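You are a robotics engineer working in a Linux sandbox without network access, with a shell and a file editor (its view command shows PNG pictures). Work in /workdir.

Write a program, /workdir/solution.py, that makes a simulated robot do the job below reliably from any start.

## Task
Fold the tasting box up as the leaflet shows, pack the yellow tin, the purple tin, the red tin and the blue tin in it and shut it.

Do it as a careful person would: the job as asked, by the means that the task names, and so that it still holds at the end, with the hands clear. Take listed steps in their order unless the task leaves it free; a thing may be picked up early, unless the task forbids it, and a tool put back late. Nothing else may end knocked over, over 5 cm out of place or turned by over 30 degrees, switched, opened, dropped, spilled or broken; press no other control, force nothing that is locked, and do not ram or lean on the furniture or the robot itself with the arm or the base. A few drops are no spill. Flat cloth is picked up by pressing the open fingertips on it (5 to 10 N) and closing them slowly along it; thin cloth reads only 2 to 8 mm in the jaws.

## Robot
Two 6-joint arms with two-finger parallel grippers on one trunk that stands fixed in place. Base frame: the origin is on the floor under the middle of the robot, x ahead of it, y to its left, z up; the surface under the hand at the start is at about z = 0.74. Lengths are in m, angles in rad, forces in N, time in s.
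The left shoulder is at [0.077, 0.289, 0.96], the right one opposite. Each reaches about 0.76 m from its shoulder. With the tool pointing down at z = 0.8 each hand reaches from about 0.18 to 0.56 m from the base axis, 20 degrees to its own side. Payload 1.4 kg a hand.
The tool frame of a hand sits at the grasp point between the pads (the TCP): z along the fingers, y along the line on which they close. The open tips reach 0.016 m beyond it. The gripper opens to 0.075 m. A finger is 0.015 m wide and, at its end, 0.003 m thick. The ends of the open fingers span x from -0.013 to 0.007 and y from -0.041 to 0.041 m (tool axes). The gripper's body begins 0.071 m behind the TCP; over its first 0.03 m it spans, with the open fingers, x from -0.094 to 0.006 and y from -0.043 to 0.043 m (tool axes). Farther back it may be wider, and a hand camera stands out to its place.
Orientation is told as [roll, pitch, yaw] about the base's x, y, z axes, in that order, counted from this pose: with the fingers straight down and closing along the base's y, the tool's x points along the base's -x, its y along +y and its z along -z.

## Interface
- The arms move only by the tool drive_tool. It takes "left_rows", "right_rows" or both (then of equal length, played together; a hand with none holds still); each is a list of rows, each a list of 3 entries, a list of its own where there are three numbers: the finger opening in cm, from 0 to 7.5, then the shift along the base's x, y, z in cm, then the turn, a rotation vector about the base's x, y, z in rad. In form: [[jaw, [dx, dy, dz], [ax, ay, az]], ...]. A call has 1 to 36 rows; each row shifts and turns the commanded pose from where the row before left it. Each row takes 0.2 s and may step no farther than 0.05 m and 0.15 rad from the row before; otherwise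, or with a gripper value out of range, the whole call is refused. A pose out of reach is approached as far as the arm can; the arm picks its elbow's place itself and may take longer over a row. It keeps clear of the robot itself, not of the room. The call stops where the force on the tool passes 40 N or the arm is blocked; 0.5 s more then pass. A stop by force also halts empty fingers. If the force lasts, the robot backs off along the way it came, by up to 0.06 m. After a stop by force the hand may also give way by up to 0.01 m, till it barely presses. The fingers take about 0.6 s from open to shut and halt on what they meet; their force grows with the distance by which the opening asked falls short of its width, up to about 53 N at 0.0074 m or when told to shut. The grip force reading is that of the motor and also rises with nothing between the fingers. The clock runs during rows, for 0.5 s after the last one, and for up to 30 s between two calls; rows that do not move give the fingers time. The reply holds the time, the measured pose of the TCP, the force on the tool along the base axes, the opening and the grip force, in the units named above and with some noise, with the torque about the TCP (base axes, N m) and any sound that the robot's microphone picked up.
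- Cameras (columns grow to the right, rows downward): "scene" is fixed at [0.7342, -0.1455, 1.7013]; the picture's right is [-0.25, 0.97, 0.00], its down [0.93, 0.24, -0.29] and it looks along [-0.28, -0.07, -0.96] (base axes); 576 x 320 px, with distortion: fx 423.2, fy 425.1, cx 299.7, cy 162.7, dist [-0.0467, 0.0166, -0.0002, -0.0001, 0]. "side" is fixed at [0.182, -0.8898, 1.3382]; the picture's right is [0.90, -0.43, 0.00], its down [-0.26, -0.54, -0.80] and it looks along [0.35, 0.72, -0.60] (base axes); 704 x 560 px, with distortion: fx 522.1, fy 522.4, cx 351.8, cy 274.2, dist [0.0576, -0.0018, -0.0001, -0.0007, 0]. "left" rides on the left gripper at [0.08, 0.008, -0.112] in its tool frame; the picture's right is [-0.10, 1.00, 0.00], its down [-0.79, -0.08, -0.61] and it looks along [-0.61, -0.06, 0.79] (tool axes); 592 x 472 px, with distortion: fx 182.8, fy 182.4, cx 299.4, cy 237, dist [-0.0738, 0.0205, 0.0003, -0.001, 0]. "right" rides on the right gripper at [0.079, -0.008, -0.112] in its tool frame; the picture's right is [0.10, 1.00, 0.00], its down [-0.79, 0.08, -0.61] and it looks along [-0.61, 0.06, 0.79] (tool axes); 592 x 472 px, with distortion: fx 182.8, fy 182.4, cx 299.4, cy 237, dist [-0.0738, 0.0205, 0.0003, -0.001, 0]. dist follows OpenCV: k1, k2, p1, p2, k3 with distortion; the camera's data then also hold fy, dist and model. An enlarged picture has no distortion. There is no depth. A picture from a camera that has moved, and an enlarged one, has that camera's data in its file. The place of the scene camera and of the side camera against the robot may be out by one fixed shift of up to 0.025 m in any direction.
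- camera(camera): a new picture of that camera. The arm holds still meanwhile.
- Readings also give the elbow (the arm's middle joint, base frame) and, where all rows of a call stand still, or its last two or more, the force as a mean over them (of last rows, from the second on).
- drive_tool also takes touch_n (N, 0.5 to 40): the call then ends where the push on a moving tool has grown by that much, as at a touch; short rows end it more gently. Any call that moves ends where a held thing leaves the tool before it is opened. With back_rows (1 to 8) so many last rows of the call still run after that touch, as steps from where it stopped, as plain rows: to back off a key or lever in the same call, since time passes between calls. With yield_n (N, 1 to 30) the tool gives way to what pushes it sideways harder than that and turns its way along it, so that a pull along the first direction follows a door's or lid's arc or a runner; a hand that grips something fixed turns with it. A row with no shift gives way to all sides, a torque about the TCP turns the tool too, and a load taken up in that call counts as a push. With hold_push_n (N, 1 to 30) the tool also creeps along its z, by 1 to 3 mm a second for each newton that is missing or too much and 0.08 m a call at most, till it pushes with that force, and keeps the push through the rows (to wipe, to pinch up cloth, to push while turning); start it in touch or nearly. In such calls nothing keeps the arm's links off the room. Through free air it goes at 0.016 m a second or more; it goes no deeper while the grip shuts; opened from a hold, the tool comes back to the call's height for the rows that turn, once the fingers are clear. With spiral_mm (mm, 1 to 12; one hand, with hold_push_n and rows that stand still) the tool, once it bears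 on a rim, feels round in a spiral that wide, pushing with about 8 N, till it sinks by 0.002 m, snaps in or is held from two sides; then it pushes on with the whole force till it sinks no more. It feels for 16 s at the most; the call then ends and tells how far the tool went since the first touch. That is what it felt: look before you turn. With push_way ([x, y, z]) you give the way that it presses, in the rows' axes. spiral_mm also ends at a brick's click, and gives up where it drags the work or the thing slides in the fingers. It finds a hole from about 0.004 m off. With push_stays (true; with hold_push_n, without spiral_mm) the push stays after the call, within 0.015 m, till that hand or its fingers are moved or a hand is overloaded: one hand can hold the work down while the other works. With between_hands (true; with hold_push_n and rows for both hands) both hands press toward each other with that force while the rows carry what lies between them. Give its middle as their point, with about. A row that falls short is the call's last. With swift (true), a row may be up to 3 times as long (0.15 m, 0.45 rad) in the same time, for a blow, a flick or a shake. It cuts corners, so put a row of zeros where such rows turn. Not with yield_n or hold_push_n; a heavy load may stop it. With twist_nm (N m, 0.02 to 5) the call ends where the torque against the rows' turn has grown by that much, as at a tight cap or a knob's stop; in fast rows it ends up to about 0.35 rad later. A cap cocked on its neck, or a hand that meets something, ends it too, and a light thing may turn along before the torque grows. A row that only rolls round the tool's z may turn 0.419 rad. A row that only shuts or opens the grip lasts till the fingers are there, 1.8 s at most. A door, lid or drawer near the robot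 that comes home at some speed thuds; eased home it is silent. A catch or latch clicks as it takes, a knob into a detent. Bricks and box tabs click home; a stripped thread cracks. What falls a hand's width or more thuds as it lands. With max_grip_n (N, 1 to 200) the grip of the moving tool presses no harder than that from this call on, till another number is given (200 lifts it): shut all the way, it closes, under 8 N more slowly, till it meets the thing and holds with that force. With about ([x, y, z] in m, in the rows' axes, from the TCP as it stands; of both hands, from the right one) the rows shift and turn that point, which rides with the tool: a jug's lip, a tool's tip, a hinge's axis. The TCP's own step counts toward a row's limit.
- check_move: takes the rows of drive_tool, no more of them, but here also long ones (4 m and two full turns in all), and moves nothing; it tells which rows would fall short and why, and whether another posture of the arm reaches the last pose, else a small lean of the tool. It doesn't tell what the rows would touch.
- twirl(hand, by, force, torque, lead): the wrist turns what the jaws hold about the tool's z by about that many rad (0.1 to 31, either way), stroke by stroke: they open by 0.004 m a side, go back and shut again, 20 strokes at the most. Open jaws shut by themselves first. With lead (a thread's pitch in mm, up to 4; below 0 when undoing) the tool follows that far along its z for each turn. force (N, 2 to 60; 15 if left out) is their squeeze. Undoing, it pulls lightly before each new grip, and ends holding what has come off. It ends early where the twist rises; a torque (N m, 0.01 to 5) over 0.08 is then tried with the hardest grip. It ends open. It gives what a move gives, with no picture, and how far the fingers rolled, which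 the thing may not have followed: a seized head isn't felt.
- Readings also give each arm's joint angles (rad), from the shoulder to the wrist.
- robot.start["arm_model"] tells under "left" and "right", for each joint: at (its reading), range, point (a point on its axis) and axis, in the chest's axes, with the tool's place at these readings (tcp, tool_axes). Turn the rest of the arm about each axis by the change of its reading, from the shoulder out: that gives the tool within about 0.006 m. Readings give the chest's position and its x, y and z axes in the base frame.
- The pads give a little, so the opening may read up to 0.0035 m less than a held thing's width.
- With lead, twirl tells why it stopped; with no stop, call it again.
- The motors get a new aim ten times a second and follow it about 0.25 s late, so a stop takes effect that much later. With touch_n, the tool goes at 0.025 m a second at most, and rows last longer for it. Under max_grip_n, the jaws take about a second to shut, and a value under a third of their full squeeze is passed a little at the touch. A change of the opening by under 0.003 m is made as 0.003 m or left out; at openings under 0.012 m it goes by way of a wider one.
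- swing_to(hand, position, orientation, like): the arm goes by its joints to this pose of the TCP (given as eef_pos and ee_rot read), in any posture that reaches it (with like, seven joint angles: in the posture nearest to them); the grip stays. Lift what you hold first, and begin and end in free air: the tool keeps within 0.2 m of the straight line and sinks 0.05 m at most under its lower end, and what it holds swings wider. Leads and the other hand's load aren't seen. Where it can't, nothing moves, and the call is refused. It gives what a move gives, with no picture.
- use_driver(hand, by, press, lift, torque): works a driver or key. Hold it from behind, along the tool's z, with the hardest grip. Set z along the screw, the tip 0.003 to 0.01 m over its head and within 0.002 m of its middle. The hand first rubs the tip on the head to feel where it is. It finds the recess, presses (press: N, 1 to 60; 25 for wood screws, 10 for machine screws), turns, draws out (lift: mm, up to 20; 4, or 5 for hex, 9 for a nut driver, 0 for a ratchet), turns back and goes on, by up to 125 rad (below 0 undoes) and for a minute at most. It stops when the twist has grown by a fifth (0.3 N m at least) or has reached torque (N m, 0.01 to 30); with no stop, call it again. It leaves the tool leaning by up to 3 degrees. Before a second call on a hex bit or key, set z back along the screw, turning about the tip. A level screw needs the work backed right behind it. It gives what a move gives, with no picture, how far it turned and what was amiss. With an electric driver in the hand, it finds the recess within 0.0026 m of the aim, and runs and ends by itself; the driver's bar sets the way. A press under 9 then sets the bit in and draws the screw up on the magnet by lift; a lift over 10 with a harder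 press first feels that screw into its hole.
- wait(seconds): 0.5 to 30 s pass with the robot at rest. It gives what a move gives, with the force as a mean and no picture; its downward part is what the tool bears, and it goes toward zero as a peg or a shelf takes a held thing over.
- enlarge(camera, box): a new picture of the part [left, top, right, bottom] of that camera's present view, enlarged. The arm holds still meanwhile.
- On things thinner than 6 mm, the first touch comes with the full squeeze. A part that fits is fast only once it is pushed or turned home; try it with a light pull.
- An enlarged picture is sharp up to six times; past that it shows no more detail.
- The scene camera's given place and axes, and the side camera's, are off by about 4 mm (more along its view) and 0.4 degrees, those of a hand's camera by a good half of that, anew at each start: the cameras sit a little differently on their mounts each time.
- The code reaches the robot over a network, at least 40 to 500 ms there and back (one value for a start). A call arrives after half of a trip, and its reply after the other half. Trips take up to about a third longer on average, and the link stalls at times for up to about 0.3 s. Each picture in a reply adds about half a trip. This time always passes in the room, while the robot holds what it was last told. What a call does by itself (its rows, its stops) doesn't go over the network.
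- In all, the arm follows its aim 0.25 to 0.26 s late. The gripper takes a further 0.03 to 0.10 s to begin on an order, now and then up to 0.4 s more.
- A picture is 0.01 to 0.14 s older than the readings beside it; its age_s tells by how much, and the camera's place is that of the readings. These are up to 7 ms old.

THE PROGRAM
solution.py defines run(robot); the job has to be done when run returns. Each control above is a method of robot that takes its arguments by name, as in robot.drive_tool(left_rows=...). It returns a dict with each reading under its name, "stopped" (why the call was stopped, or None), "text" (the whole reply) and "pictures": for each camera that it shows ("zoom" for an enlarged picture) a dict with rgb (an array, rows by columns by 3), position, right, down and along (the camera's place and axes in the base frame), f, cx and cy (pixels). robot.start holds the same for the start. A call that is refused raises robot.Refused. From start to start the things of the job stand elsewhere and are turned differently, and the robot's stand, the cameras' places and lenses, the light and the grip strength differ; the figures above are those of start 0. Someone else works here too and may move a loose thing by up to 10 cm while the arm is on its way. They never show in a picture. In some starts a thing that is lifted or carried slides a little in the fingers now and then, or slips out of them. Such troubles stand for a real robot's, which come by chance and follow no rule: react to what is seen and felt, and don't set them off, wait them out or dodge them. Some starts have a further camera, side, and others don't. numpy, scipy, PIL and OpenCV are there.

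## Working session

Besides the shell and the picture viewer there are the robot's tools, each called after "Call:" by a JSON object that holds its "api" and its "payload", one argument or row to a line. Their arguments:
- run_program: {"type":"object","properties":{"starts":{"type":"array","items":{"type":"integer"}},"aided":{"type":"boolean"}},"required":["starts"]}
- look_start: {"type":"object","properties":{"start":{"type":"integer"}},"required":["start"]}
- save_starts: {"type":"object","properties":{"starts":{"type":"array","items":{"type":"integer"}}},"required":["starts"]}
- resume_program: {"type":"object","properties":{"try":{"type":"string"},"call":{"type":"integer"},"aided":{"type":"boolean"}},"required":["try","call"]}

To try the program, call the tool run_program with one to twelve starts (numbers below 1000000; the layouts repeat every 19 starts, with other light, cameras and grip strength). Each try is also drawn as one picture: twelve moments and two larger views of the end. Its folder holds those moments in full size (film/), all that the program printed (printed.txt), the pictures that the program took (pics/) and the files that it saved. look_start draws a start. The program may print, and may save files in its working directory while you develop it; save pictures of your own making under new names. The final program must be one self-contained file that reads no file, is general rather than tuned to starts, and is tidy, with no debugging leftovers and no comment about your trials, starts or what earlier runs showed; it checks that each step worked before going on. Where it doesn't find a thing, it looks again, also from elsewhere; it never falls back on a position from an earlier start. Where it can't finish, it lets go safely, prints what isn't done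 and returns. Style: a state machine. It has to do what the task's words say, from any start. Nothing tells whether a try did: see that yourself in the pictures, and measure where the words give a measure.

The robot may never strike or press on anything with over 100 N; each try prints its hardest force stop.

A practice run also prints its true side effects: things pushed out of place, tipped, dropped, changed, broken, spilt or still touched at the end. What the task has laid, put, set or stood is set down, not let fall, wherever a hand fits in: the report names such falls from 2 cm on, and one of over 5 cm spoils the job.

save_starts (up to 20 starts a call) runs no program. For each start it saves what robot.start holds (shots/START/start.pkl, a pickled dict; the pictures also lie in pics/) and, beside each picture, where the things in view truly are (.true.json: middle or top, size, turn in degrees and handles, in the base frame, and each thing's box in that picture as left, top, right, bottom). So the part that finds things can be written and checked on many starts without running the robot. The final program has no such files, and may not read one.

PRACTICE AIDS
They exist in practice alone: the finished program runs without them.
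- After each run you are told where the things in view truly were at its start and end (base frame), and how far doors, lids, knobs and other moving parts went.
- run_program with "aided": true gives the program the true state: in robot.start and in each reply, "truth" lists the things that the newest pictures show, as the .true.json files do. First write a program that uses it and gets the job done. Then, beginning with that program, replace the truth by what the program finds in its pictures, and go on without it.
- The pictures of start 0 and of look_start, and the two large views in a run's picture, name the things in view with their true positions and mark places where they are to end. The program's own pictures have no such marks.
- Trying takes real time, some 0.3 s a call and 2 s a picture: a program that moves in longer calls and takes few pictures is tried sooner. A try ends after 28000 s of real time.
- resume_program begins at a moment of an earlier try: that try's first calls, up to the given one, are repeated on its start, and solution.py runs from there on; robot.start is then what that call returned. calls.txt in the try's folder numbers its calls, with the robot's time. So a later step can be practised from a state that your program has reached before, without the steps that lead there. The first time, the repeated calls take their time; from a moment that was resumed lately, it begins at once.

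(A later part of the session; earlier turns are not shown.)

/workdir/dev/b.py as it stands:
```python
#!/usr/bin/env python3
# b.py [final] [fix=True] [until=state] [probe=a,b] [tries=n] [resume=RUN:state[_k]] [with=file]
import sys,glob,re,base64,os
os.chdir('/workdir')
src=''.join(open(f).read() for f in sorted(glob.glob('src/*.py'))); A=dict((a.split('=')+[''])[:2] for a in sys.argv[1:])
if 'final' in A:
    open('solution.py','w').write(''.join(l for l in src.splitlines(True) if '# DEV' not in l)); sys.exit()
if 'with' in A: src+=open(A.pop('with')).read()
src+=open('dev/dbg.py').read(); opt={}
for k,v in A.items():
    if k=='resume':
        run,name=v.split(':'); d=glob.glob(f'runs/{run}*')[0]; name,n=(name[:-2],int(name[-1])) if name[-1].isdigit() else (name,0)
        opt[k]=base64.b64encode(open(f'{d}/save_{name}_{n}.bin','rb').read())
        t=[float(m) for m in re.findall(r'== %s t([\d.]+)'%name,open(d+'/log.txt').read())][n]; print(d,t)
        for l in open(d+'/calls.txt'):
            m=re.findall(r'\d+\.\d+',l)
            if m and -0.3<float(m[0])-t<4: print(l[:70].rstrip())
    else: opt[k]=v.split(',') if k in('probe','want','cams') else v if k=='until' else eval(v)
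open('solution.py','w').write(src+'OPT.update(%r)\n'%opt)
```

```bash
cd /workdir && cat src/h_folds.py
```

```text
# ---------------------------------------------------------------- folding

class Folder(Hands):
    """The strokes that fold the box. A crease keeps about two thirds of its bend, so each is bent far past its place."""

    def meet_edge(self, crease, inside, gap):
        """Sets the right hand down astride a flat flap and closes it till the outer pad is on the flap's edge."""
        arm, level = self.right, -np.arcsin(CARD / gap) - 1 * DEG
        arm.to(crease.pose(inside, 0.011, level, gap), jaw=gap, speed=0.07).go(max_grip_n=FULL_GRIP)
        miss = inside - crease.read(arm.now, gap)[0]
        self.land(arm, crease.pose(inside + miss / 2, CARD - MM, level, gap), 24, crease.finger(gap, 0.55))
        inside, height, _ = crease.read(arm.now, gap)
        crease.place = crease.place + (height - CARD) * Z
        for gap in np.arange(min(gap - 4 * MM, crease.length + inside + MM), crease.length - 12 * MM, -3.5 * MM):
            arm.to(crease.pose(inside, CARD - MM / 2, level, gap), jaw=gap, point=crease.finger(gap, 0.6), rows=2).go()
            if arm.grip > 3:
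                return True
        return False

    def roll_edge(self, crease, roll, grip):
        """Rolls the hand about its inner fingertip, which may slide as far as the crease, so that the edge comes up."""
        arm, gap = self.right, self.right.gap
        inside = crease.read(arm.now, gap)[0]
        for angle in np.arange(LEVEL, roll, 1.2 * DEG)[1:]:
            pose = crease.pose(inside - 0.004 * angle, CARD, angle, gap - 0.028 * angle * abs(angle))
            if angle < 20 * DEG or arm.margin(pose) > 0.04:
                arm.to(pose, jaw=crease.length - 3.5 * MM, push=-26 * Z, point=crease.finger(gap, min(1, 0.8 + 5 * angle)))
        arm.stay(1.6).go(max_grip_n=grip)

    def lift_flap(self, name, least):
        """Lifts a flap off the table till it rests at so many degrees: one fingertip pins the card, the other takes the edge."""
        arm = self.right
        for grip in (12, 15, 10, 18, 12, None):
            if self.fold(name) > least:
                return
            if grip:
                self.travel(arm, arm.eased(Crease(self.box, name).pose(0.02, 0.07, LEVEL, OPEN)), OPEN).go(max_grip_n=FULL_GRIP)
                self.see(arm)
                crease = Crease(self.box, name)
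                start = OPEN - crease.length - 6 * MM if crease.length > 0.045 else 19 * MM
                if self.meet_edge(crease, start, min(OPEN, crease.length + start + 9 * MM)):
                    self.roll_edge(crease, (33 if name.endswith("side") else 38) * DEG, grip)
                inside, _, rolled = crease.read(arm.now, arm.gap)
                arm.to(crease.pose(inside + 4 * MM, CARD + 2 * MM, rolled, OPEN), jaw=OPEN, push=0, rows=3)
                arm.to(arm.eased(crease.pose(start, 0.06, LEVEL, OPEN))).go(max_grip_n=FULL_GRIP)
                self.travel(arm, arm.eased(crease.pose(0.13, 0.075, 12 * DEG, OPEN))).stay(0.4).go()
                self.expect(7, {name: 10})
                self.eyes.belief.moved()
                self.see(arm)
        raise Trouble("the %s stays flat" % name)

    def push_over(self, name, top):
        """A right fingertip gets under a side and pushes it over, while the left hand holds the base; gives the angle reached."""
        arm, holder, crease, rest = self.right, self.left, Crease(self.box, name), self.box.folds[name]
        point, hold, radius = crease.finger(PUSHING_GAP, -1), holder.push, crease.length - 16 * MM

        def step(place, inward, downward, rows=1):
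            arm.to(crease.pushing(*place), push=-inward * crease.out - downward * Z, point=point, rows=rows, speed=np.inf)
            holder.to(push=hold + 0.5 * inward * crease.out, rows=rows)

        edge = crease.face(crease.length, rest)[0]
        if rest < 40 * DEG:
            arm.to(crease.pushing(edge - 9 * MM, 0.05)).to(crease.pushing(edge - 9 * MM, 0.01), speed=0.08).go(max_grip_n=FULL_GRIP)
            self.land(arm, crease.pushing(edge - 9 * MM, -2 * MM), 3, point)
            if crease.reached(arm.now)[1] > 0.012:
                raise Trouble("the finger landed on the %s" % name)
            if self.table.margin(arm.aim.p + arm.aim.R @ point) > 0.005:
                crease.place = crease.place + (crease.reached(arm.now)[1] - MM) * Z
            step((edge, 2 * MM), 2, 0, 3)
            depth = crease.face(crease.length, rest)[1] - 2 * MM
            for angle in np.linspace(rest, np.arcsin(min(1, (radius + depth) / crease.length)), 9)[1:]:
                step(crease.face(crease.length, angle) - [0, depth], 4.5, 0)
        else:
            outside = min(edge, 0) - 12 * MM
            arm.to(crease.pushing(outside, radius + 0.04)).to(crease.pushing(outside, radius), speed=0.08).go(max_grip_n=FULL_GRIP)
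        inward = 0.65 * crease_moment(90 * DEG) / radius
        step((-2 * MM, radius), inward, 4, 6)
        arm.go()
        if crease.reached(arm.now)[0] > 0.028:
            raise Trouble("the finger passed over the %s" % name)
        inward -= 0.13 / MM * max(0, crease.reached(arm.now)[0] + 2 * MM)
        for _ in range(6):
            step((12 * MM, radius - MM), inward, 2, 4)
            arm.go()
            got = crease.reached(arm.now)
            if got[0] > 7 * MM:
                break
            inward += 1.2
        inward += 0.13 / MM * (12 * MM - got[0])
        radius = np.hypot(*got)
        first = reached = crease.angle(got)
        for angle in np.linspace(first, top, 10)[1:]:
            place, across = crease.face(radius, angle), np.interp(angle, [first, top], [inward, 4.4])
            downward = np.clip((crease_moment(angle) - across * place[1]) / max(place[0], MM), 2, 18)
            step(place, across, downward)
        arm.go()
        for _ in range(2):
            got = crease.reached(arm.now)
            if np.hypot(*got) < 0.02:
                break
            across += 0.13 / MM * max(0, place[0] - got[0])
            place = (got[0], got[0] * np.tan(np.pi - top) - CARD / 2 / np.cos(top))
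            downward = np.clip(downward + 1.0 / MM * (got[1] - place[1]), 4, 26)
            across = max(across, 0.22 * downward)
            step(place, across, downward, 2)
            step(place, across, downward, 9)
            arm.go()
            reached = max(reached, *map(crease.angle, (got, crease.reached(arm.now))))
        for share in np.linspace(1, 0, 9)[1:]:
            step(crease.face(radius, 90 * DEG + share * (top - 90 * DEG)), share * across, share * downward)
        arm.by(0.008 * crease.out).by(0.05 * Z).go()
        return reached

    def raise_side(self, name, top):
        self.travel(self.right, Crease(self.box, name).pushing(-0.037, 0.075), PUSHING_GAP).go(max_grip_n=FULL_GRIP)
        self.hold_down(self.left, name, 28)
        self.see(self.right)
        short = top - self.push_over(name, top * DEG) / DEG
        self.eyes.belief.moved()
        self.expect(2.5 + 0.1 * abs(short), {name: max(self.fold(name), 90 - 0.627 * np.clip(short, -3, 30))})
        self.expect(10, {name.replace("side", end): -33 for end in ("front ear", "back ear")})
        self.right.swing(Pose.of_tip(self.box.at(-60, 0, 105), self.right.aim.R))
        self.lift_off(self.left)
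        self.see(self.right)

    def plan_swing(self, arm, name, most):
        """How to pinch an ear or a wing so as to bend it farthest toward most: the first and last angle, the flip and the lean."""
        rest, best_lean = self.box.folds[name], (24 if name in WINGS else 0) * DEG

        def rated(first, flip, lean):
            last, least = rest, 1
            for angle in np.linspace(first, most, 16):
                pose = flap_hold(self.box, name, angle, flip, lean)
                if angle == first:
                    start = flap_start(self.box, name, first, flip, lean)
                    merit = self.room(arm, [pose, start, arm.eased(start.back(0.05))], flap_jaw(first - rest))
                else:
                    merit = min(self.room(arm, [pose], 0.01), 1 + upheld(self.box, name).gap(arm.balls(pose, CARD), [PANEL[name].parent]) / 0.004)
                if merit < 0.1:
                    break
                last, least = angle, min(least, merit)
            return last + 0.4 * least - 0.5 * (first - rest) - 0.2 * abs(lean - best_lean), first, last, flip, lean

        return max(rated(rest + ahead * DEG, flip, lean * DEG) for ahead in (0, 15, 30, 45) for lean in (-12, 0, 12, 24) for flip in (1, -1))[1:]

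    def fold_flap(self, arm, name, most, grip):
        """Pinches an ear or a wing, bends it toward most, holds it there and lets it go at rest; tells whether it was in reach.

        A side is stood upright by its front ear, which would else be in the way of the wall top.
        """
        first, last, flip, lean = self.plan_swing(arm, name, most * DEG)
        if last < first + 20 * DEG:
            return False
        start, jaw = flap_start(self.box, name, first, flip, lean), flap_jaw(first - self.box.folds[name])
        self.travel(arm, arm.eased(start.back(0.085 if name in WINGS else 0.05)), jaw).to(arm.eased(start.back(0.045))).go(max_grip_n=FULL_GRIP)
        self.expect(5, dict.fromkeys([name, "back wall", "lid"] if name in WINGS else [name]))
        self.see(arm)
        box, rest = self.box, max(self.box.folds[name], 0.627 * (last - 12 * DEG))
        start = flap_start(box, name, first, flip, lean)
        arm.to(arm.eased(start.back(0.04))).to(start, speed=0.06).go()
        for _ in range(2):
            if arm.grip < 0.6 * min(grip, 30):
                arm.to(flap_hold(box, name, first, flip, lean), jaw=0.012, rows=5).clamp(grip)
        if not 0.0012 < arm.gap < 0.012:
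            raise Trouble("the %s hand missed the %s" % (arm.name, name))
        for angle in np.linspace(first, last, int((last - first) / (7 * DEG)) + 2)[1:]:
            arm.to(flap_hold(box, name, angle, flip, lean), spin=np.inf)
        arm.stay(4).go()
        self.expect(1 if arm.gap > 0.0012 and last > 130 * DEG else 8, {name: rest / DEG})
        for angle in np.linspace(last, rest + 2 * DEG, 7)[1:]:
            arm.to(flap_hold(box, name, angle, flip, lean), spin=0.7)
        if name.endswith("front ear"):
            arm.to(on_flap(box.folded({PANEL[name].parent: 94 * DEG, name: rest + 2 * DEG}), name, flip, lean), rows=5)
        arm.stay(0.4, jaw=0.03).to(arm.eased(arm.aim.back(0.03)))
        return True

    def fold_ear(self, arm, name, most):
        if self.fold_flap(arm, name, most, 25):
            arm.rise(0.03).go(max_grip_n=FULL_GRIP)
            self.expect(2, {PANEL[name].parent: 90 if name.endswith("front ear") else 86})
            self.see(self.body.other(arm))

    def roll_front(self):
        """The left hand gets under the inner wall, rolls the front wall up and over, and draws the inner wall in."""
        left = self.left
        self.travel(left, astride(self.box, (190, 60), 38, 0), 0).go(max_grip_n=FULL_GRIP)
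        self.see(left)
        box, self.body.clicks = self.box, 0
        left.to(astride(box, (200, 12), 36, 0), speed=0.08).go()
        self.land(left, astride(box, (198, 1), 36, 0), 2)
        left.to(astride(box, (180, 2), 36, 0), push=-Z - 2 * box.u, speed=0.04)
        for inner, lean, gap, inward, upward in [
                ((166, 14), 40, 0, 3.5, 0.5), ((150, 36), 48, 0, 3.5, 0.6), ((128, 62), 55, 25, 3.3, 0.5), ((101, 80), 55, 50, 2.8, -0.8),
                ((66, 87), 55, 50, 2, -0.5), ((43, 68), 42, 56, 3, -3), ((39, 53), 24, 52, 3, -5), ((42, 38), 8, 47, 2, -6),
                ((52, 23), 0, 36, 0, -6)]:
            left.to(astride(box, inner, lean, gap), jaw=gap * MM, push=upward * Z - inward * box.u, speed=0.04, spin=0.35)
        left.stay(0.6).go()

    def straddle_front(self):
        """The left hand comes down astride a front wall that is rolled in but not locked."""
        left = self.left
        self.travel(left, astride(self.box, (46, 85), 0, 48), 0.048).go(max_grip_n=FULL_GRIP)
        self.see(left)
        left.to(astride(self.box, (46, 70), 0, 48)).to(astride(self.box, (46, 21), 0, 48), speed=0.05).go()

    def seat_tabs(self):
        """Pinches the inner wall home; then the inner finger alone bears out and down on it till the tabs sink in their slots."""
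        left, right, box = self.left, self.right, self.box
        for inner, lean, gap, upward in [((59, 18), 0, 26, -3), ((62, 16), 0, 21, 0), ((66, 15), -1, 17, 2)]:
            left.to(astride(box, inner, lean, gap), jaw=gap * MM, push=upward * Z, rows=5).go()
        for grip in (12, 22, 30, 40, 50):
            if left.gap > 0.0165 and grip > 22:
                left.to(astride(box, (60, 12), 0, 27), jaw=0.027, push=-5 * Z, rows=6).stay(0.4).go()
            if left.gap > 0.0095:
                left.to(astride(box, (72, 15), 0, 10), jaw=0, push=0, rows=8).go(max_grip_n=grip)
        home, hold = 0.0065 < left.gap < 0.0125, right.push
        left.to(astride(box, (73, 14), -6, 22), jaw=0.022, point=np.array([0, -0.011, TIP]), rows=4).go(max_grip_n=FULL_GRIP)
        for outward in (8, 13, 17, 20, 22, 24, 26, 28, 10, 0) if home else ():
            if outward == 0 or self.body.clicks < 2:
                left.to(push=outward * (box.u - 0.45 * Z), rows=8)
                right.to(push=hold - 0.6 * outward * box.u, rows=8).go()
        left.to(astride(box, (66, 20), 0, 26)).to(left.aim.back(0.05)).go()
        return home

    def press_wall_top(self, along):
        """Presses the inner wall down with the shut fingertips, so far (mm) along the wall from its middle."""
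        left, shift = self.left, along * MM * self.box.v
        left.to(astride(self.box, (76.5, 70), 0, 0).shifted(shift), jaw=0, rows=5)
        left.to(astride(self.box, (76.5, 60), 0, 0).shifted(shift), speed=0.05).go(max_grip_n=FULL_GRIP)
        self.land(left, astride(self.box, (76.5, 54), 0, 0).shifted(shift), 4)
        left.to(push=-12 * Z, rows=4).to(push=-23 * Z, rows=6).stay(0.6).go()
        left.to(push=0).to(left.aim.back(0.02)).go()

    def hold_front(self):
        """The left hand pinches the front wall and holds the box down by it."""
        left = self.left
        if left.grip > 15 and 0.005 < left.gap < 0.014:
            return
        self.travel(left, astride(self.box, (63, 78), 0, 30), 0.03).go(max_grip_n=FULL_GRIP)
        self.see(left)
        left.to(astride(self.box, (63, 70), 0, 30)).to(astride(self.box, (63, 39), 0, 30), speed=0.05)
        if not 0.005 < left.clamp(40) < 0.014:
            raise Trouble("the left hand missed the front wall")
        left.by((left.now.tip - left.aim.tip) * [1, 1, 0], push=-10 * Z).go()

    def watch_lid(self):
        self.travel(self.right, self.right.eased(fingertips(self.box, self.right, (-280, 0, 230), 25)), OPEN).go(max_grip_n=FULL_GRIP)
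        self.see(self.right)

    def slide(self):
        """Moves the box by its front wall to where the lid can be reached all round."""
        left, berth = self.left, self.berths["lid"]
        for attempt in range(4):
            shift, yaw = self.box.distance(self.box.place(*berth))
            if shift < 0.012 + 0.003 * attempt and yaw < (4 + attempt) * DEG:
                return
            self.rest(self.right)
            self.hold_front()
            box, goal, grip = self.box, self.box.place(*berth), left.aim
            left.to(push=-Z)
            for each in (box.toward(goal, share) for share in np.arange(1, 7) / 6):
                pose = grip.turned((each.yaw - box.yaw) * Z, box.centre).shifted(each.centre - box.centre)
                left.to(pose, push=1.2 * unit(goal.centre - box.centre) - Z, speed=0.05)
            self.eyes.belief.moved(0.008, 3 * DEG, berth)
            left.to(push=-Z, rows=3).go()
            left.by((left.now.tip - left.aim.tip) * [1, 1, 0], push=-10 * Z).go()
            self.watch_lid()
        raise Trouble("the box could not be brought within reach")

    def raise_lid(self):
        """The right hand gets under the tuck, lifts the lid and bends it and the back wall up."""
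        right, box = self.right, self.box

        def under(angle, radius, lean):
            return fingertips(box, right, (-81.5 - radius * np.cos(angle * DEG), 0, 1.5 + radius * np.sin(angle * DEG)), lean)

        def on_lid(wall, lid, along, off=0):
            point = box.folded({"back wall": wall * DEG, "lid": lid * DEG}).point("lid", -131.5 - along, 0, -2 - off)
            return Pose.of_tip(point, leaning(box, right, 52))

        def push(wall, lid, along, rub=0.0):
            slope, force = (wall + lid) * DEG, crease_moment(wall * DEG) / (along * MM + 0.05 * np.cos(lid * DEG))
            return force * ((np.sin(slope) + rub * np.cos(slope)) * box.u + (np.cos(slope) - rub * np.sin(slope)) * Z)

        alongs = (172, 172, 172, 172, 172, 170) if self.fold("tuck") < 35 else (156, 155, 146, 138, 135, 135)
        self.travel(right, under(14, 270, 40), 0).to(under(2.5, 261, 42), speed=0.08).go(max_grip_n=FULL_GRIP)
        self.land(right, under(0, 260, 42), 2)
        right.to(under(0.2, 56 + alongs[0], 45), push=box.u - Z, speed=0.04)
        for step in [*zip((5, 12, 21, 30, 38), (4, 10, 17, 25, 32), alongs[1:]), (35, 35, 110, 0.8), (33, 37, 55, 0.8)]:
            right.to(on_lid(*step[:3]), push=push(*step), speed=0.07)
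        for step in [(50, 36, 55), (66, 37, 55), (81, 38, 55)]:
            right.to(on_lid(*step), push=push(*step), speed=0.05)
        right.stay(3).go()
        right.to(on_lid(62, 27, 55), push=push(25, 27, 55), speed=0.05).to(on_lid(44, 17, 55, 8), push=0, speed=0.05)
        right.to(right.aim.back(0.11)).to(right.eased(fingertips(box, right, (-300, 0, 150), 45))).go()
        self.expect(8, {"back wall": 21, "lid": 35})
        self.expect(4, {"tuck": None})
        self.watch_lid()

    def fold_wing(self, name):
        right = self.right
        if self.fold_flap(right, name, 157, FULL_GRIP):
            right.to(right.eased(right.aim.back(0.06))).go()
            self.expect(3, {"back wall": None, "lid": None, "tuck": None if self.fold("tuck") > 35 else -2})
            self.see(right)

    def press_front(self):
        """The left hand leans out of the lid's way and holds the box down, with its shut fingers over the front wall."""
        left = self.left
        if left.push[2] < -20:
            return
        if left.grip > 15 and left.gap > 0.005:
            left.to(push=0).stay(0.4, jaw=0.03).by(0.03 * Z)
        else:
            self.travel(left, astride(self.box, (85, 85), 40, 0), 0).go(max_grip_n=FULL_GRIP)
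            self.see(left)
        left.to(astride(self.box, (66, 62), 55, 0), jaw=0, rows=5).to(astride(self.box, (64, 50), 55, 0), speed=0.04)
        left.to(astride(self.box, (63, 42), 55, 0), speed=0.016)
        left.to(push=-25 * Z - 5 * self.box.u, point=(TIP - 0.024) * Z).go(max_grip_n=FULL_GRIP)
        if np.linalg.norm(left.now.tip - left.aim.tip) > 0.014:
            raise Trouble("the left hand missed the front wall")

    def fold_tuck(self):
        right = self.right
        self.travel(right, right.eased(tuck_hold(self.box).back(0.06)), 0.06).go(max_grip_n=FULL_GRIP)
        self.see(right)
        box = self.box
        first = np.array([box.folds[name] for name in LID])
        lowered = np.clip((self.lid_angle() - 31) / 2, 0, 11) * DEG
        top, rest = np.array([*(first[:2] - lowered), 104 * DEG]), np.array([*first[:2], 55 * DEG])
        right.to(right.eased(tuck_hold(box).back(0.04))).to(tuck_hold(box), speed=0.06)
        if not 0.0012 < right.clamp(40) < 0.012:
            raise Trouble("the right hand missed the tuck")
        for angles in np.linspace(first, top, 13)[1:]:
            right.to(tuck_hold(box.folded(dict(zip(LID, angles)))), spin=0.5)
        right.stay(1).go()
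        self.expect(0.9 if right.gap > 0.0012 else 15, {"tuck": 53})
        for angles in np.linspace(top, rest, 7)[1:]:
            right.to(tuck_hold(box.folded(dict(zip(LID, angles)))), spin=0.5)
        right.stay(0.4, jaw=0.04).to(right.eased(right.aim.back(0.045))).rise(0.03).go(max_grip_n=FULL_GRIP)
        self.expect(4, {"back wall": None, "lid": None})
        self.watch_lid()

    def brace(self, inward, rows):
        """The left hand bears inward on the front wall's top, so that the box does not tip forward."""
        self.left.to(push=-25 * Z - inward * self.box.u, rows=rows)

    def raise_back(self):
        """The shut right hand gets under the back wall and stands it up."""
        right, box = self.right, self.box

        def under(u, z):
            return fingertips(box, right, (u, 0, z), 58)

        self.travel(right, right.eased(under(-290, 120)), 0).to(under(-200, 38)).to(under(-155, 10), speed=0.06).go(max_grip_n=FULL_GRIP)
        self.land(right, under(-148, 0), 2)
        for u, z, forward, upward, rows in [(-122, 1, 1.5, -1, 4), (-117, 13, 2.5, 1, 5), (-109, 27, 4.2, 0.8, 5), (-97, 37, 5.5, 0.3, 5),
                                            (-85, 39, 7, 0, 5), (-85, 39, 7, 0, 15), (-100, 37, 2, 0, 4), (-120, 30, 0, 0, 3)]:
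            right.to(under(u, z), push=forward * box.u + upward * Z, rows=rows)
            self.brace(5 + forward, rows)
            self.body.go()
            if (right.now.tip - right.aim.tip) @ box.u > 0.012:
                raise Trouble("the box gives way")
        right.to(under(-160, 45)).go()
        self.expect(4, {"back wall": 48, "lid": None})

    def bring_lid_over(self):
        """The lower finger of the right hand holds the back wall up while the upper one tips the lid over the box."""
        right, box, gap = self.right, self.box, 0.07

        def behind(wall, lean):
            R = leaning(box, right, lean)
            return Pose.of_tip(box.folded({"back wall": wall * DEG}).point("back wall", -119.5, 0, 0) + R[:, 1] * gap / 2, R)

        right.to(behind(51, 77).back(0.05), jaw=gap).go(max_grip_n=FULL_GRIP)
        for wall, lean, forward, upward in [(51, 77, 0.5, 0), (62, 76, 2.2, 0), (74, 72, 4, 0), (86, 62, 6, -0.5), (90, 48, 7, -1),
                                            (90, 35, 7, -2)]:
            right.to(behind(wall, lean), push=forward * box.u + upward * Z, point=np.array([0, -gap / 2, TIP]), speed=0.03, spin=0.3)
            self.brace(5 + forward, len(right.steps))
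            self.body.go()
            if wall == 90 and (right.now.tip - right.aim.tip)[2] > 0.014:
                raise Trouble("a wing caught on a side")
        right.stay(0.4).to(behind(85, 37), push=1.5 * box.u - 2 * Z, point=np.array([0, 0.01, TIP]), rows=4)
        self.brace(4, 6)
        self.body.go()
        self.eyes.belief.moved()
        self.expect(2, {"back wall": 88, "tuck": None})
        self.expect(5, {"lid": 66})

    def tuck_in(self):
        """The left hand bends the tuck in past the front wall and presses the lid down."""
        left, right = self.left, self.right
        left.to(push=0).to(left.aim.back(0.05), speed=0.05).to(astride(self.box, (110, 125), 40, 60), jaw=0.06).go(max_grip_n=FULL_GRIP)
        self.see(left)
        box = self.box
        opened = 180 - self.lid_angle()
        if not 12 < opened < 42:
            raise Trouble("the lid did not come over")
        pose, gap = corner_hold(box, opened * DEG, box.folds["tuck"])
        left.to(pose.back(0.03), jaw=gap).to(pose.back(0.006), speed=0.06).to(pose, speed=0.02).go()
        high = np.clip(opened, 22, 28)
        for lid, tuck, push in [(high, 70, 2), (high, 85, 3.5), (high, 100, 4.5), (high, 115, 5.5), (high - 5, 115, 5.5), (15, 112, 5.5),
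                                (11, 106, 5)]:
            pose, gap = corner_hold(box, lid * DEG, tuck * DEG)
            left.to(pose, jaw=gap, push=-push * (box.u + np.tan(lid * DEG) * Z) - Z, rows=6)
            right.to(push=0.9 * push * box.u - 2 * Z, point=np.array([0, -0.01, TIP]), rows=6)
            self.body.go()
        u, _, z = (box.folded({"lid": 169 * DEG - box.folds["back wall"]}).point("lid", -258.5, 0, 0) - box.centre) @ box.frames()[None][0] / MM
        left.to(astride(box, (u, z), 25, 42), jaw=0.042, push=-box.u - 2 * Z, point=np.array([0, -0.02, TIP]), rows=5)
        right.to(push=box.u - 2 * Z, rows=5)
        left.to(astride(box, (u + 2, 53), -8, 42), push=-5 * Z, rows=10).to(push=-12 * Z).stay(3).go()
        if (left.now.tip - left.aim.tip)[2] > 0.006:
            raise Trouble("the tuck did not go in")
        right.to(push=0).to(right.aim.back(0.04), speed=0.04).rise(0.06).go()
        left.to(push=0).to(left.aim.back(0.03), speed=0.04).rise(0.06).go()

    def press_lid(self):
        """The shut left fingertips press the front of the lid down."""
        left = self.left
        self.travel(left, astride(self.box, (55, 110), 0, 0), 0).go(max_grip_n=FULL_GRIP)
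        left.to(astride(self.box, (55, 75), 0, 0), speed=0.05)
        self.land(left, astride(self.box, (55, 52), 0, 0), 10)
        left.stay(2).go()
        self.lift_off(left)
```

```bash
cd /workdir && python3 dev/b.py with=dev/x_roll.py cams=scene,left dz=-3 seat=True show=6 path="[((46.5,54),24,44,3,-5),((51.5,40),8,37.5,2,-7),((59,29),0,28.5,0,-6)]" && ls runs | tail -5
```

```text
083_start48
084_start48
085_start111
086_start110
087_start110
```

Call:
{"api": "resume_program", "payload": {
  "try": "076_start110",
  "call": 228,
  "aided": true
}}

```text
start 110: the program ran to its end; ended at 565 s after 54 calls; force stops 0; side effects: tasting box is still touched; tasting box roll is still touched; tasting box inner is still touched; picture: runs/088_start110/film.png
truly, at the start (base frame, m): tasting box middle [0.317, -0.237, 0.741], turned 170.0 degrees; tin middle [0.324, 0.054, 0.756], turned -176.0 degrees; tasting box inside top [0.317, -0.239, 0.743], turned 170.0 degrees; tin middle [0.405, 0.106, 0.756], turned -78.0 degrees; tin middle [0.423, 0.217, 0.756], turned 167.0 degrees; tin middle [0.442, -0.003, 0.756], turned 29.0 degrees; tasting box front wall middle [0.335, -0.132, 0.741], turned to -0.0 degrees (shut 90.0, open 0.0); tasting box left side middle [0.422, -0.255, 0.741], turned to -0.0 degrees (shut 90.0, open 0.0); tasting box right side middle [0.212, -0.22, 0.741], turned to -0.0 degrees (shut 90.0, open 0.0); tasting box wall top middle [0.34, -0.104, 0.741], turned to -0.0 degrees (shut 90.0, open 0.0); tasting box back wall middle [0.299, -0.343, 0.741], turned to -0.0 degrees (shut 90.0, open 0.0); tasting box left front ear middle [0.44, -0.149, 0.741], turned to -0.0 degrees (shut 90.0, open 0.0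); tasting box right front ear middle [0.23, -0.114, 0.741], turned to -0.0 degrees (shut 90.0, open 0.0); tasting box inner wall middle [0.344, -0.076, 0.741], turned to 0.0 degrees (shut 90.0, open 0.0); tasting box left back ear middle [0.405, -0.36, 0.741], turned to 0.0 degrees (shut 90.0, open 0.0); tasting box right back ear middle [0.195, -0.324, 0.741], turned to 0.0 degrees (shut 90.0, open 0.0)
truly, at the end (base frame, m): tasting box middle [0.353, -0.123, 0.741], turned 176.0 degrees; tin middle [0.255, 0.249, 0.756], turned -178.0 degrees; tasting box inside top [0.352, -0.125, 0.743], turned 176.0 degrees; tin middle [0.304, 0.174, 0.756], turned -76.0 degrees; tin middle [0.423, 0.217, 0.756], turned 167.0 degrees; tin middle [0.538, 0.186, 0.756], turned 55.0 degrees; tasting box wall top middle [0.359, -0.031, 0.793], turned to 38.6 degrees (shut 90.0, open 0.0); tasting box inner wall middle [0.358, -0.057, 0.793], turned to 72.3 degrees (shut 90.0, open 0.0); tasting box front wall middle [0.359, -0.035, 0.766], turned to 75.7 degrees (shut 90.0, open 0.0); tasting box right back ear middle [0.292, -0.2, 0.767], turned to 84.0 degrees (shut 90.0, open 0.0); tasting box right front ear middle [0.306, -0.04, 0.767], turned to 88.3 degrees (shut 90.0, open 0.0); tasting box left front ear middle [0.412, -0.048, 0.768], turned to 88.0 degrees (shut 90.0, open 0.0); tasting box back wall middle [0.345, -0.229, 0.742], turned to 0.0 degrees (shut 90.0, open 0.0); tasting box right side middle [0.27, -0.117, 0.767], turned to 88.2 degrees (shut 90.0, open 0.0); tasting box left back ear middle [0.401, -0.208, 0.768], turned to 83.9 degrees (shut 90.0, open 0.0); tasting box left side middle [0.435, -0.129, 0.767], turned to 87.0 degrees (shut 90.0, open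 0.0)
truly, parts that move: tasting box front wall turns from 90 (shut) to 0 (open) degrees: -0 at the start, -0 to 90.7 on the way, 75.7 at the end; tasting box left side turns from 90 (shut) to 0 (open) degrees: -0 at the start, -0 to 88.2 on the way, 87 at the end; tasting box right side turns from 90 (shut) to 0 (open) degrees: -0 at the start, -0 to 88.2 on the way, 88.2 at the end; tasting box wall top turns from 90 (shut) to 0 (open) degrees: -0 at the start, -0 to 66.4 on the way, 38.6 at the end; tasting box back wall turns from 90 (shut) to 0 (open) degrees: -0 at the start, -0 to -0 on the way, 0 at the end; tasting box left front ear turns from 90 (shut) to 0 (open) degrees: -0 at the start, -0 to 94 on the way, 88 at the end; tasting box right front ear turns from 90 (shut) to 0 (open) degrees: -0 at the start, -0 to 94.1 on the way, 88.3 at the end; tasting box inner wall turns from 90 (shut) to 0 (open) degrees: 0 at the start, 0 to 121.1 on the way, 72.3 at the end
home True 0
g43.7/0 at 60,1,44 P -3,-0,-5 F 3,1,4 | fw=90.7 iw=52.4 ls=84.8 rs=85.3 wt=46.6
g35.8/1 at 62,1,36 P -2,-0,-7 F 5,4,6 | fw=90.7 iw=68.8 ls=85.4 rs=85.4 wt=55.1
g29.3/1 at 70,-1,25 P 0,0,-6 F 3,4,4 | fw=88.5 iw=97.9 ls=86.4 rs=86.4 wt=53.3
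g26.5/1 at 68,-1,21 P 0,0,-3 F 1,2,3 | fw=88.7 iw=101.1 ls=86.6 rs=86.7 wt=53.2
g20.9/2 at 69,-1,20 P 0,0,0 F -3,-3,1 | fw=89.3 iw=110.0 ls=87.2 rs=87.3 wt=52.3
g15.3/3 at 71,-1,21 P 0,0,2 F -2,-3,-2 | fw=90.1 iw=119.2 ls=87.7 rs=87.8 wt=50.2
      true  wt=38.6 iw=72.4 fw=75.8 rs=88.2 ls=87.0 tab u 40.43 z 50.3
END FRONT_WALL t565 real 99 cpu 2 looks 7
```

```bash
cd /workdir && cat src/i_job.py && cat src/b_model.py
```

```text
# ---------------------------------------------------------------- the job

class State(enum.Enum):
    SURVEY = "finding the blank and the tins"
    RIGHT_SIDE = "raising the right side"
    LEFT_SIDE = "raising the left side"
    BACK_EARS = "folding the back ears in"
    FRONT_EARS = "folding the front ears in"
    FRONT_WALL = "folding the front wall over and locking it"
    PACK = "packing the tins"
    LID = "raising the back wall and the lid"
    WINGS = "folding the wings in"
    TUCK = "folding the tuck in"
    SHUT = "shutting the lid"
    DONE = "done"


SPOTS = ((-33, -33), (-33, 33), (29, -33), (29, 33))
SURVEYS = [((0.29, 0.2, 0.9), (0.31, -0.2, 0.9)), ((0.24, 0.36, 0.93), (0.27, -0.4, 0.93)), ((0.4, 0.2, 0.92), (0.38, -0.12, 0.92))]
ATTEMPTS = 4
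SUNK, AJAR = 40, 163


class Job(Folder):
    """The state machine: each state does one step, checks it and gives the next state."""

    def __init__(self, robot):
        super().__init__(robot)
        self.state, self.failures = State.SURVEY, dict.fromkeys(State, 0)

    def run(self):
        while self.state is not State.DONE:
            try:
                self.state = getattr(self, self.state.name.lower())()
            except Exception as trouble:
                self.failures[self.state] += 1
                self.let_go()
                if self.failures[self.state] >= ATTEMPTS * (2 if self.state in (State.RIGHT_SIDE, State.PACK) else 1):
                    states = list(State)
                    print("Stopped: %s. Not done: %s." % (trouble, "; ".join(each.value for each in states[states.index(self.state):-1])))
                    return
                self.take_stock()
        print("The box is folded, packed and shut.")

    def take_stock(self):
        """After trouble: the box may have moved, and the creases in hand may stand anyhow."""
        if self.state is State.SURVEY:
            return
        loose = {State.RIGHT_SIDE: carried_by("right side"), State.LEFT_SIDE: carried_by("left side"),
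                 State.BACK_EARS: ("left back ear", "right back ear"), State.FRONT_EARS: ("left front ear", "right front ear"),
                 State.FRONT_WALL: FRONT, State.PACK: ()}.get(self.state, carried_by("back wall"))
        self.eyes.belief.moved(0.01, 3 * DEG)
        for cameras in (["scene"], ["zoom", "left", "right"]):
            self.expect(20, dict.fromkeys(loose))
            self.eyes.look(cameras)
            self.eyes.follow_tins()
        if self.state in (State.RIGHT_SIDE, State.LEFT_SIDE):
            self.berths = plan_berths(self.body, self.table)
        if self.state in (State.WINGS, State.TUCK, State.SHUT) and self.lid_angle() < SUNK + 5:
            self.state = State.LID
        if self.state is State.SHUT and self.lid_angle() < 120:
            self.expect(1, {name: min(self.fold(name), 86) for name in WINGS})
            self.state = State.WINGS

    def least_lift(self):
        """The angle at which a flap counts as lifted off the table; more is asked after each failure."""
        return min(8 + 3 * self.failures[self.state], 14)

    def survey(self):
        views, found = [], False
        self.eyes.belief.forget(Belief.BOX, [0.02, 0.02, 0.1])
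        for places in [None] + SURVEYS:
            for arm, place in zip(self.body.arms, places or ()):
                self.travel(arm, Pose(place, DOWN), OPEN).go()
            for camera in ("scene", "right", "left"):
                found = self.eyes.look([camera], *(() if found else (0.24, 64 * DEG))) or found
                views += self.eyes.seen
                self.eyes.spot_tins(views[-1], set(TINS) - set(self.tins) if camera == "right" else TINS)
            if places and found and len(self.tins) == len(TINS):
                break
        if not found:
            raise Trouble("the blank is not in sight")
        if len(self.tins) < len(TINS):
            self.seek_tins(set(TINS) - set(self.tins))
        self.eyes.table = Table([self.eyes.belief.placed(view) for view in views], self.box, list(self.tins.values()))
        self.berths = plan_berths(self.body, self.table)
        return State.RIGHT_SIDE

    def side(self, name):
        self.make_room(name)
        self.travel(self.left, fingertips(self.box, self.left, (200, 0, 130), 20)).go()
        for flap in STAGES[:2] if self.berths["left side"] == self.berths[name] else (name,):
            self.lift_flap(flap, self.least_lift())
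        for top in (156, 162) if name == "right side" else (163, 166):
            if self.fold(name) < 88 - 3 * min(1, self.failures[self.state]):
                self.raise_side(name, top)
        if self.fold(name) < max(80, 84 - 2 * self.failures[self.state]):
            raise Trouble("the %s does not stay up" % name)

    def right_side(self):
        self.side("right side")
        return State.LEFT_SIDE

    def left_side(self):
        self.side("left side")
        return State.BACK_EARS

    def ears(self, stage, arm):
        holder, names = self.body.other(arm), ["%s %s" % (hand, stage[:-1]) for hand in ("left", "right")]
        self.make_room(stage)
        self.hover(arm)
        self.hover(holder, OPEN)
        self.see(holder)
        self.hold_down(holder, stage, 18)
        for name in names:
            for most in (147, 147, 153):
                if self.fold(name) < 78:
                    self.fold_ear(arm, name, most)
        self.lift_off(holder)
        if min(self.fold(name) for name in names) < 70:
            raise Trouble("the %s do not stay in" % stage)

    def back_ears(self):
        self.ears("back ears", self.right)
        return State.FRONT_EARS

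    def front_ears(self):
        self.ears("front ears", self.left)
        return State.FRONT_WALL

    def front_stands(self):
        self.expect(15, dict.fromkeys(FRONT, 75))
        self.see(self.left)
        return self.fold("front wall") > 80

    def front_wall(self):
        self.make_room("front wall")
        if sum(self.fold(name) for name in FRONT) < self.least_lift() + 2:
            self.rest(self.left)
            self.lift_flap("inner wall", self.least_lift())
        self.hold_down(self.right, "front wall", 25)
        if self.fold("front wall") < 80:
            self.roll_front()
        else:
            self.straddle_front()
        for along in (0, 40, -40) if self.seat_tabs() and (self.body.clicks or self.front_stands()) else ():
            if along == 0 or self.body.clicks < 2:
                self.press_wall_top(along)
        self.lift_off(self.right)
        if self.body.clicks < 2:
            self.expect(20, dict.fromkeys(FRONT, 60))
            raise Trouble("the tabs did not click home")
        self.expect(0.5, dict.fromkeys(("front wall", "left side", "right side", "left front ear", "right front ear"), 90))
        self.expect(0.5, {"wall top": 95, "inner wall": 85})
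        self.hover(self.left, OPEN)
        self.see(self.left)
        return State.PACK

    def unpacked(self):
        """The tins that are not on a spot in the box, those astray in it first, and the spots that are free."""
        spots, colours = list(SPOTS), []
        for colour in TINS:
            if colour not in self.tins:
                self.seek_tins([colour])
            taken = [spot for spot in spots if np.linalg.norm((self.tins[colour] - self.box.at(*spot))[:2]) < 0.015]
            spots.remove(taken[0]) if taken else colours.append(colour)
        return sorted(colours, key=lambda colour: not self.box.holds(self.tins[colour])), spots

    def check_tins(self):
        """Looks into the box from above; tells whether all tins are in their places."""
        self.travel(self.left, self.left.eased(fingertips(self.box, self.left, (10, 0, 120), 10)), OPEN).go(max_grip_n=FULL_GRIP)
        self.see(self.left)
        unseen = set(TINS) - set(self.eyes.spot_tins(self.eyes.seen[-1], TINS, 0.8))
        if unseen:
            self.rest(self.left)
            self.eyes.spot_tins(self.eyes.view("zoom"), unseen, 0.8)
        return not self.unpacked()[0]

    def pack(self):
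        self.bring_back()
        self.rest(self.right)
        for _ in range(12):
            colours, spots = self.unpacked()
            if not colours and self.check_tins():
                self.tins.clear()
                return State.LID
            for colour in colours[:1]:
                astray = self.box.holds(self.tins[colour])
                spot = min(spots, key=lambda each: astray * np.linalg.norm(self.tins[colour] - self.box.at(*each)))
                if not astray and self.plan_carry(colour, self.box.at(*spot, 3))[0] < 0:
                    self.park(colour, self.needed_room("front wall"))
                self.carry(colour, lambda: self.box.at(*spot, 3))
        raise Trouble("not all tins are in their places")

    def lid(self):
        self.bring_back()
        self.slide()
        self.hold_front()
        if self.lid_angle() < 8:
            self.lift_flap("tuck", self.least_lift())
        if self.lid_angle() < 48:
            self.raise_lid()
        if self.lid_angle() < 48:
            raise Trouble("the lid does not stay up")
        return State.WINGS

    def wings(self):
        self.slide()
        self.hold_front()
        for name in WINGS:
            for least in (87.5, 87.5, 85):
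                if self.fold(name) < least:
                    self.fold_wing(name)
            if self.fold(name) < 78:
                raise Trouble("the %s does not stay in" % name)
        return State.TUCK

    def tuck(self):
        self.slide()
        self.press_front()
        for least in (44, 40):
            if self.fold("tuck") < least:
                self.fold_tuck()
        if self.fold("tuck") < 35:
            raise Trouble("the tuck does not stay in")
        return State.SHUT

    def lid_is_down(self, least):
        self.expect(2, {"back wall": 88, "tuck": 85})
        self.expect(4, {"lid": 94})
        self.see(self.left)
        return self.lid_angle() > least

    def shut(self):
        if self.lid_angle() < SUNK:
            raise Trouble("the lid has sunk")
        if self.lid_angle() < AJAR:
            self.slide()
            self.press_front()
            self.raise_back()
            self.bring_lid_over()
            self.tuck_in()
        self.rest(self.right)
        if not self.lid_is_down(173):
            if self.lid_angle() > AJAR:
                self.press_lid()
            if not self.lid_is_down(168):
                raise Trouble("the lid does not stay shut")
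        self.rest(self.left)
        return State.DONE


def run(robot):
    Job(robot).run()


# ---------------------------------------------------------------- the box

CARD = 3 * MM


def mirrored(half):
    return half + [(u, -v) for u, v in reversed(half)]


def blank_panels():
    """name: (parent, a point of its crease, the way it points when flat, outline), in mm on the flat blank."""
    panels = {
        "base": (None, (0, 0), (1, 0), mirrored([(81.5, 81.5), (-81.5, 81.5)])),
        "front wall": ("base", (81.5, 0), (1, 0), mirrored([(131.5, 83), (81.5, 83)])),
        "wall top": ("front wall", (131.5, 0), (1, 0), mirrored([(138.5, 78.5), (131.5, 78.5)])),
        "inner wall": ("wall top", (138.5, 0), (1, 0), mirrored([(186.5, 75.7), (138.5, 78.5)])),
        "back wall": ("base", (-81.5, 0), (-1, 0), mirrored([(-81.5, 81.5), (-131.5, 81.5)])),
        "lid": ("back wall", (-131.5, 0), (-1, 0), mirrored([(-131.5, 77.5), (-284.5, 77.5)])),
        "tuck": ("lid", (-284.5, 0), (-1, 0), mirrored([(-284.5, 72), (-327.3, 61)])),
    }
    for hand, s in (("right ", 1), ("left ", -1)):
        for name, parent, (u, v), (du, dv), outline in [
            ("side", "base", (0, 81.5), (0, 1), [(78.2, 81.5), (78.2, 131.5), (-78.3, 131.5), (-78.3, 81.5)]),
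            ("front ear", hand + "side", (78.2, 106), (1, 0), [(138, 84.3), (138, 119), (118.5, 129.3), (78.2, 129.3), (78.2, 84.3)]),
            ("back ear", hand + "side", (-78.3, 106), (-1, 0),
             [(-78.3, 84.3), (-78.3, 129.5), (-115, 129.5), (-135.5, 119.5), (-135.5, 84.3)]),
            ("wing", "lid", (-222, 77.5), (0, 1),
             [(-138, 77.5), (-140.7, 86.3), (-147, 95.5), (-157, 104.6), (-170, 112.8), (-184, 119), (-262.5, 119), (-278, 77.5)]),
            ("tab", "inner wall", (186.5, 44), (1, 0), [(189.3, 26.7), (189.3, 61.7), (186.5, 61.7), (186.5, 26.7)]),
        ]:
            panels[hand + name] = (parent, (u, s * v), (du, s * dv), [(a, s * b) for a, b in outline[::s]])
    return panels


class Panel:
    """A convex piece of the blank, with points along its rim."""

    def __init__(self, name, parent, crease, out, outline):
        self.name, self.parent = name, parent
        self.crease, self.out = np.array([*crease, 1.5]) * MM, np.array([*out, 0.0])
        self.corners = np.c_[outline, np.full(len(outline), 1.5)] * MM
        edges = np.roll(self.corners, -1, axis=0) - self.corners
        lengths = np.linalg.norm(edges, axis=1)
        self.normals = np.cross(edges / lengths[:, None], Z)
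        self.limits = np.sum(self.normals * self.corners, axis=1)
        counts = (lengths / (5 * MM)).astype(int)
        self.rim = np.vstack([c + np.outer((np.arange(n) + 0.5) / max(n, 1), e) for c, e, n in zip(self.corners, edges, counts)])
        self.rim_normals = np.repeat(self.normals, counts, axis=0)
        self.hull = np.vstack([points + way * CARD / 2 * Z for points in (self.corners, self.rim[2::6]) for way in (1, -1)])


PANELS = [Panel(name, *data) for name, data in blank_panels().items()]
PANEL = {panel.name: panel for panel in PANELS}
NAMES = list(PANEL)
FRONT, LID, WINGS = ("front wall", "wall top", "inner wall"), ("back wall", "lid", "tuck"), ("left wing", "right wing")


def carried_by(*panels):
    """Some panels and all that hang on them."""
    names = set(panels)
    for panel in PANELS:
        if panel.parent in names:
            names.add(panel.name)
    return names


CARRIES = np.array([[other in carried_by(name) and name != "base" for other in NAMES] for name in NAMES])


class Box:
    """Where the box lies and how it is folded; u points to its front wall, v to its right side."""

    def __init__(self, x, y, yaw, folds=None):
        self.centre, self.yaw = np.array([x, y, TABLE]), yaw
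        self.u, self.v = heading(yaw), heading(yaw + np.pi / 2)
        self.folds = {panel.name: 0.0 for panel in PANELS} | (folds or {})

    def at(self, u, v, z=0.0):
        """The point with these box coordinates (mm)."""
        return self.centre + (u * self.u + v * self.v + z * Z) * MM

    def holds(self, point):
        """Whether a point is over the base."""
        return max(abs((point - self.centre) @ self.u), abs((point - self.centre) @ self.v)) < 0.08

    def place(self, x, y, yaw):
        return Box(x, y, yaw, self.folds)

    def folded(self, folds):
        return Box(*self.centre[:2], self.yaw, self.folds | folds)

    def toward(self, other, share):
        return self.place(*(self.centre + share * (other.centre - self.centre))[:2], self.yaw + share * wrap(other.yaw - self.yaw))

    def distance(self, other):
        return np.linalg.norm(other.centre - self.centre), abs(wrap(other.yaw - self.yaw))

    def frames(self):
        """For each panel (R, t) that takes points of the flat blank to the base frame."""
        frames = {None: (np.column_stack([self.u, self.v, Z]), self.centre)}
        for panel in PANELS:
            R, t = frames[panel.parent]
            fold = turn(self.folds[panel.name] * np.cross(panel.out, Z))
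            frames[panel.name] = (R @ fold, t + R @ (panel.crease - fold @ panel.crease))
        return frames

    def point(self, name, u, v, z=1.5):
        """Where a point of a panel (mm on the flat blank) is now."""
        R, t = self.frames()[name]
        return R @ np.array([u, v, z]) * MM + t

    def rims(self):
        """Points along the rims of all panels."""
        frames = self.frames()
        return np.vstack([np.vstack([panel.corners, panel.rim[::3]]) @ frames[panel.name][0].T + frames[panel.name][1] for panel in PANELS])

    def hit(self, eye, points):
        """How far along the way from eye to each of the points (1 is at the point) the card is met first."""
        first, frames = np.full(len(points), np.inf), self.frames()
        for panel in PANELS:
            R, t = frames[panel.name]
            start, ways = (eye - t) @ R, (points - eye) @ R
            share = (1.5 * MM - start[2]) / np.where(np.abs(ways[:, 2]) < 1e-9, 1e-9, ways[:, 2])
            inside = ((start + share[:, None] * ways) @ panel.normals.T < panel.limits + 0.8 * MM).all(axis=1)
            first = np.where(inside & (share > 0), np.minimum(first, share), first)
        return first

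    def gap(self, balls, names=NAMES):
        """The least distance between these balls and the named panels."""
        frames, least = self.frames(), np.inf
        for name in names:
            R, t = frames[name]
            local = (balls[:, :3] - t) @ R
            beside = np.maximum((local @ PANEL[name].normals.T - PANEL[name].limits).max(axis=1), 0)
            least = min(least, (np.hypot(beside, local[:, 2] - CARD / 2) - CARD / 2 - balls[:, 3]).min())
        return least
```

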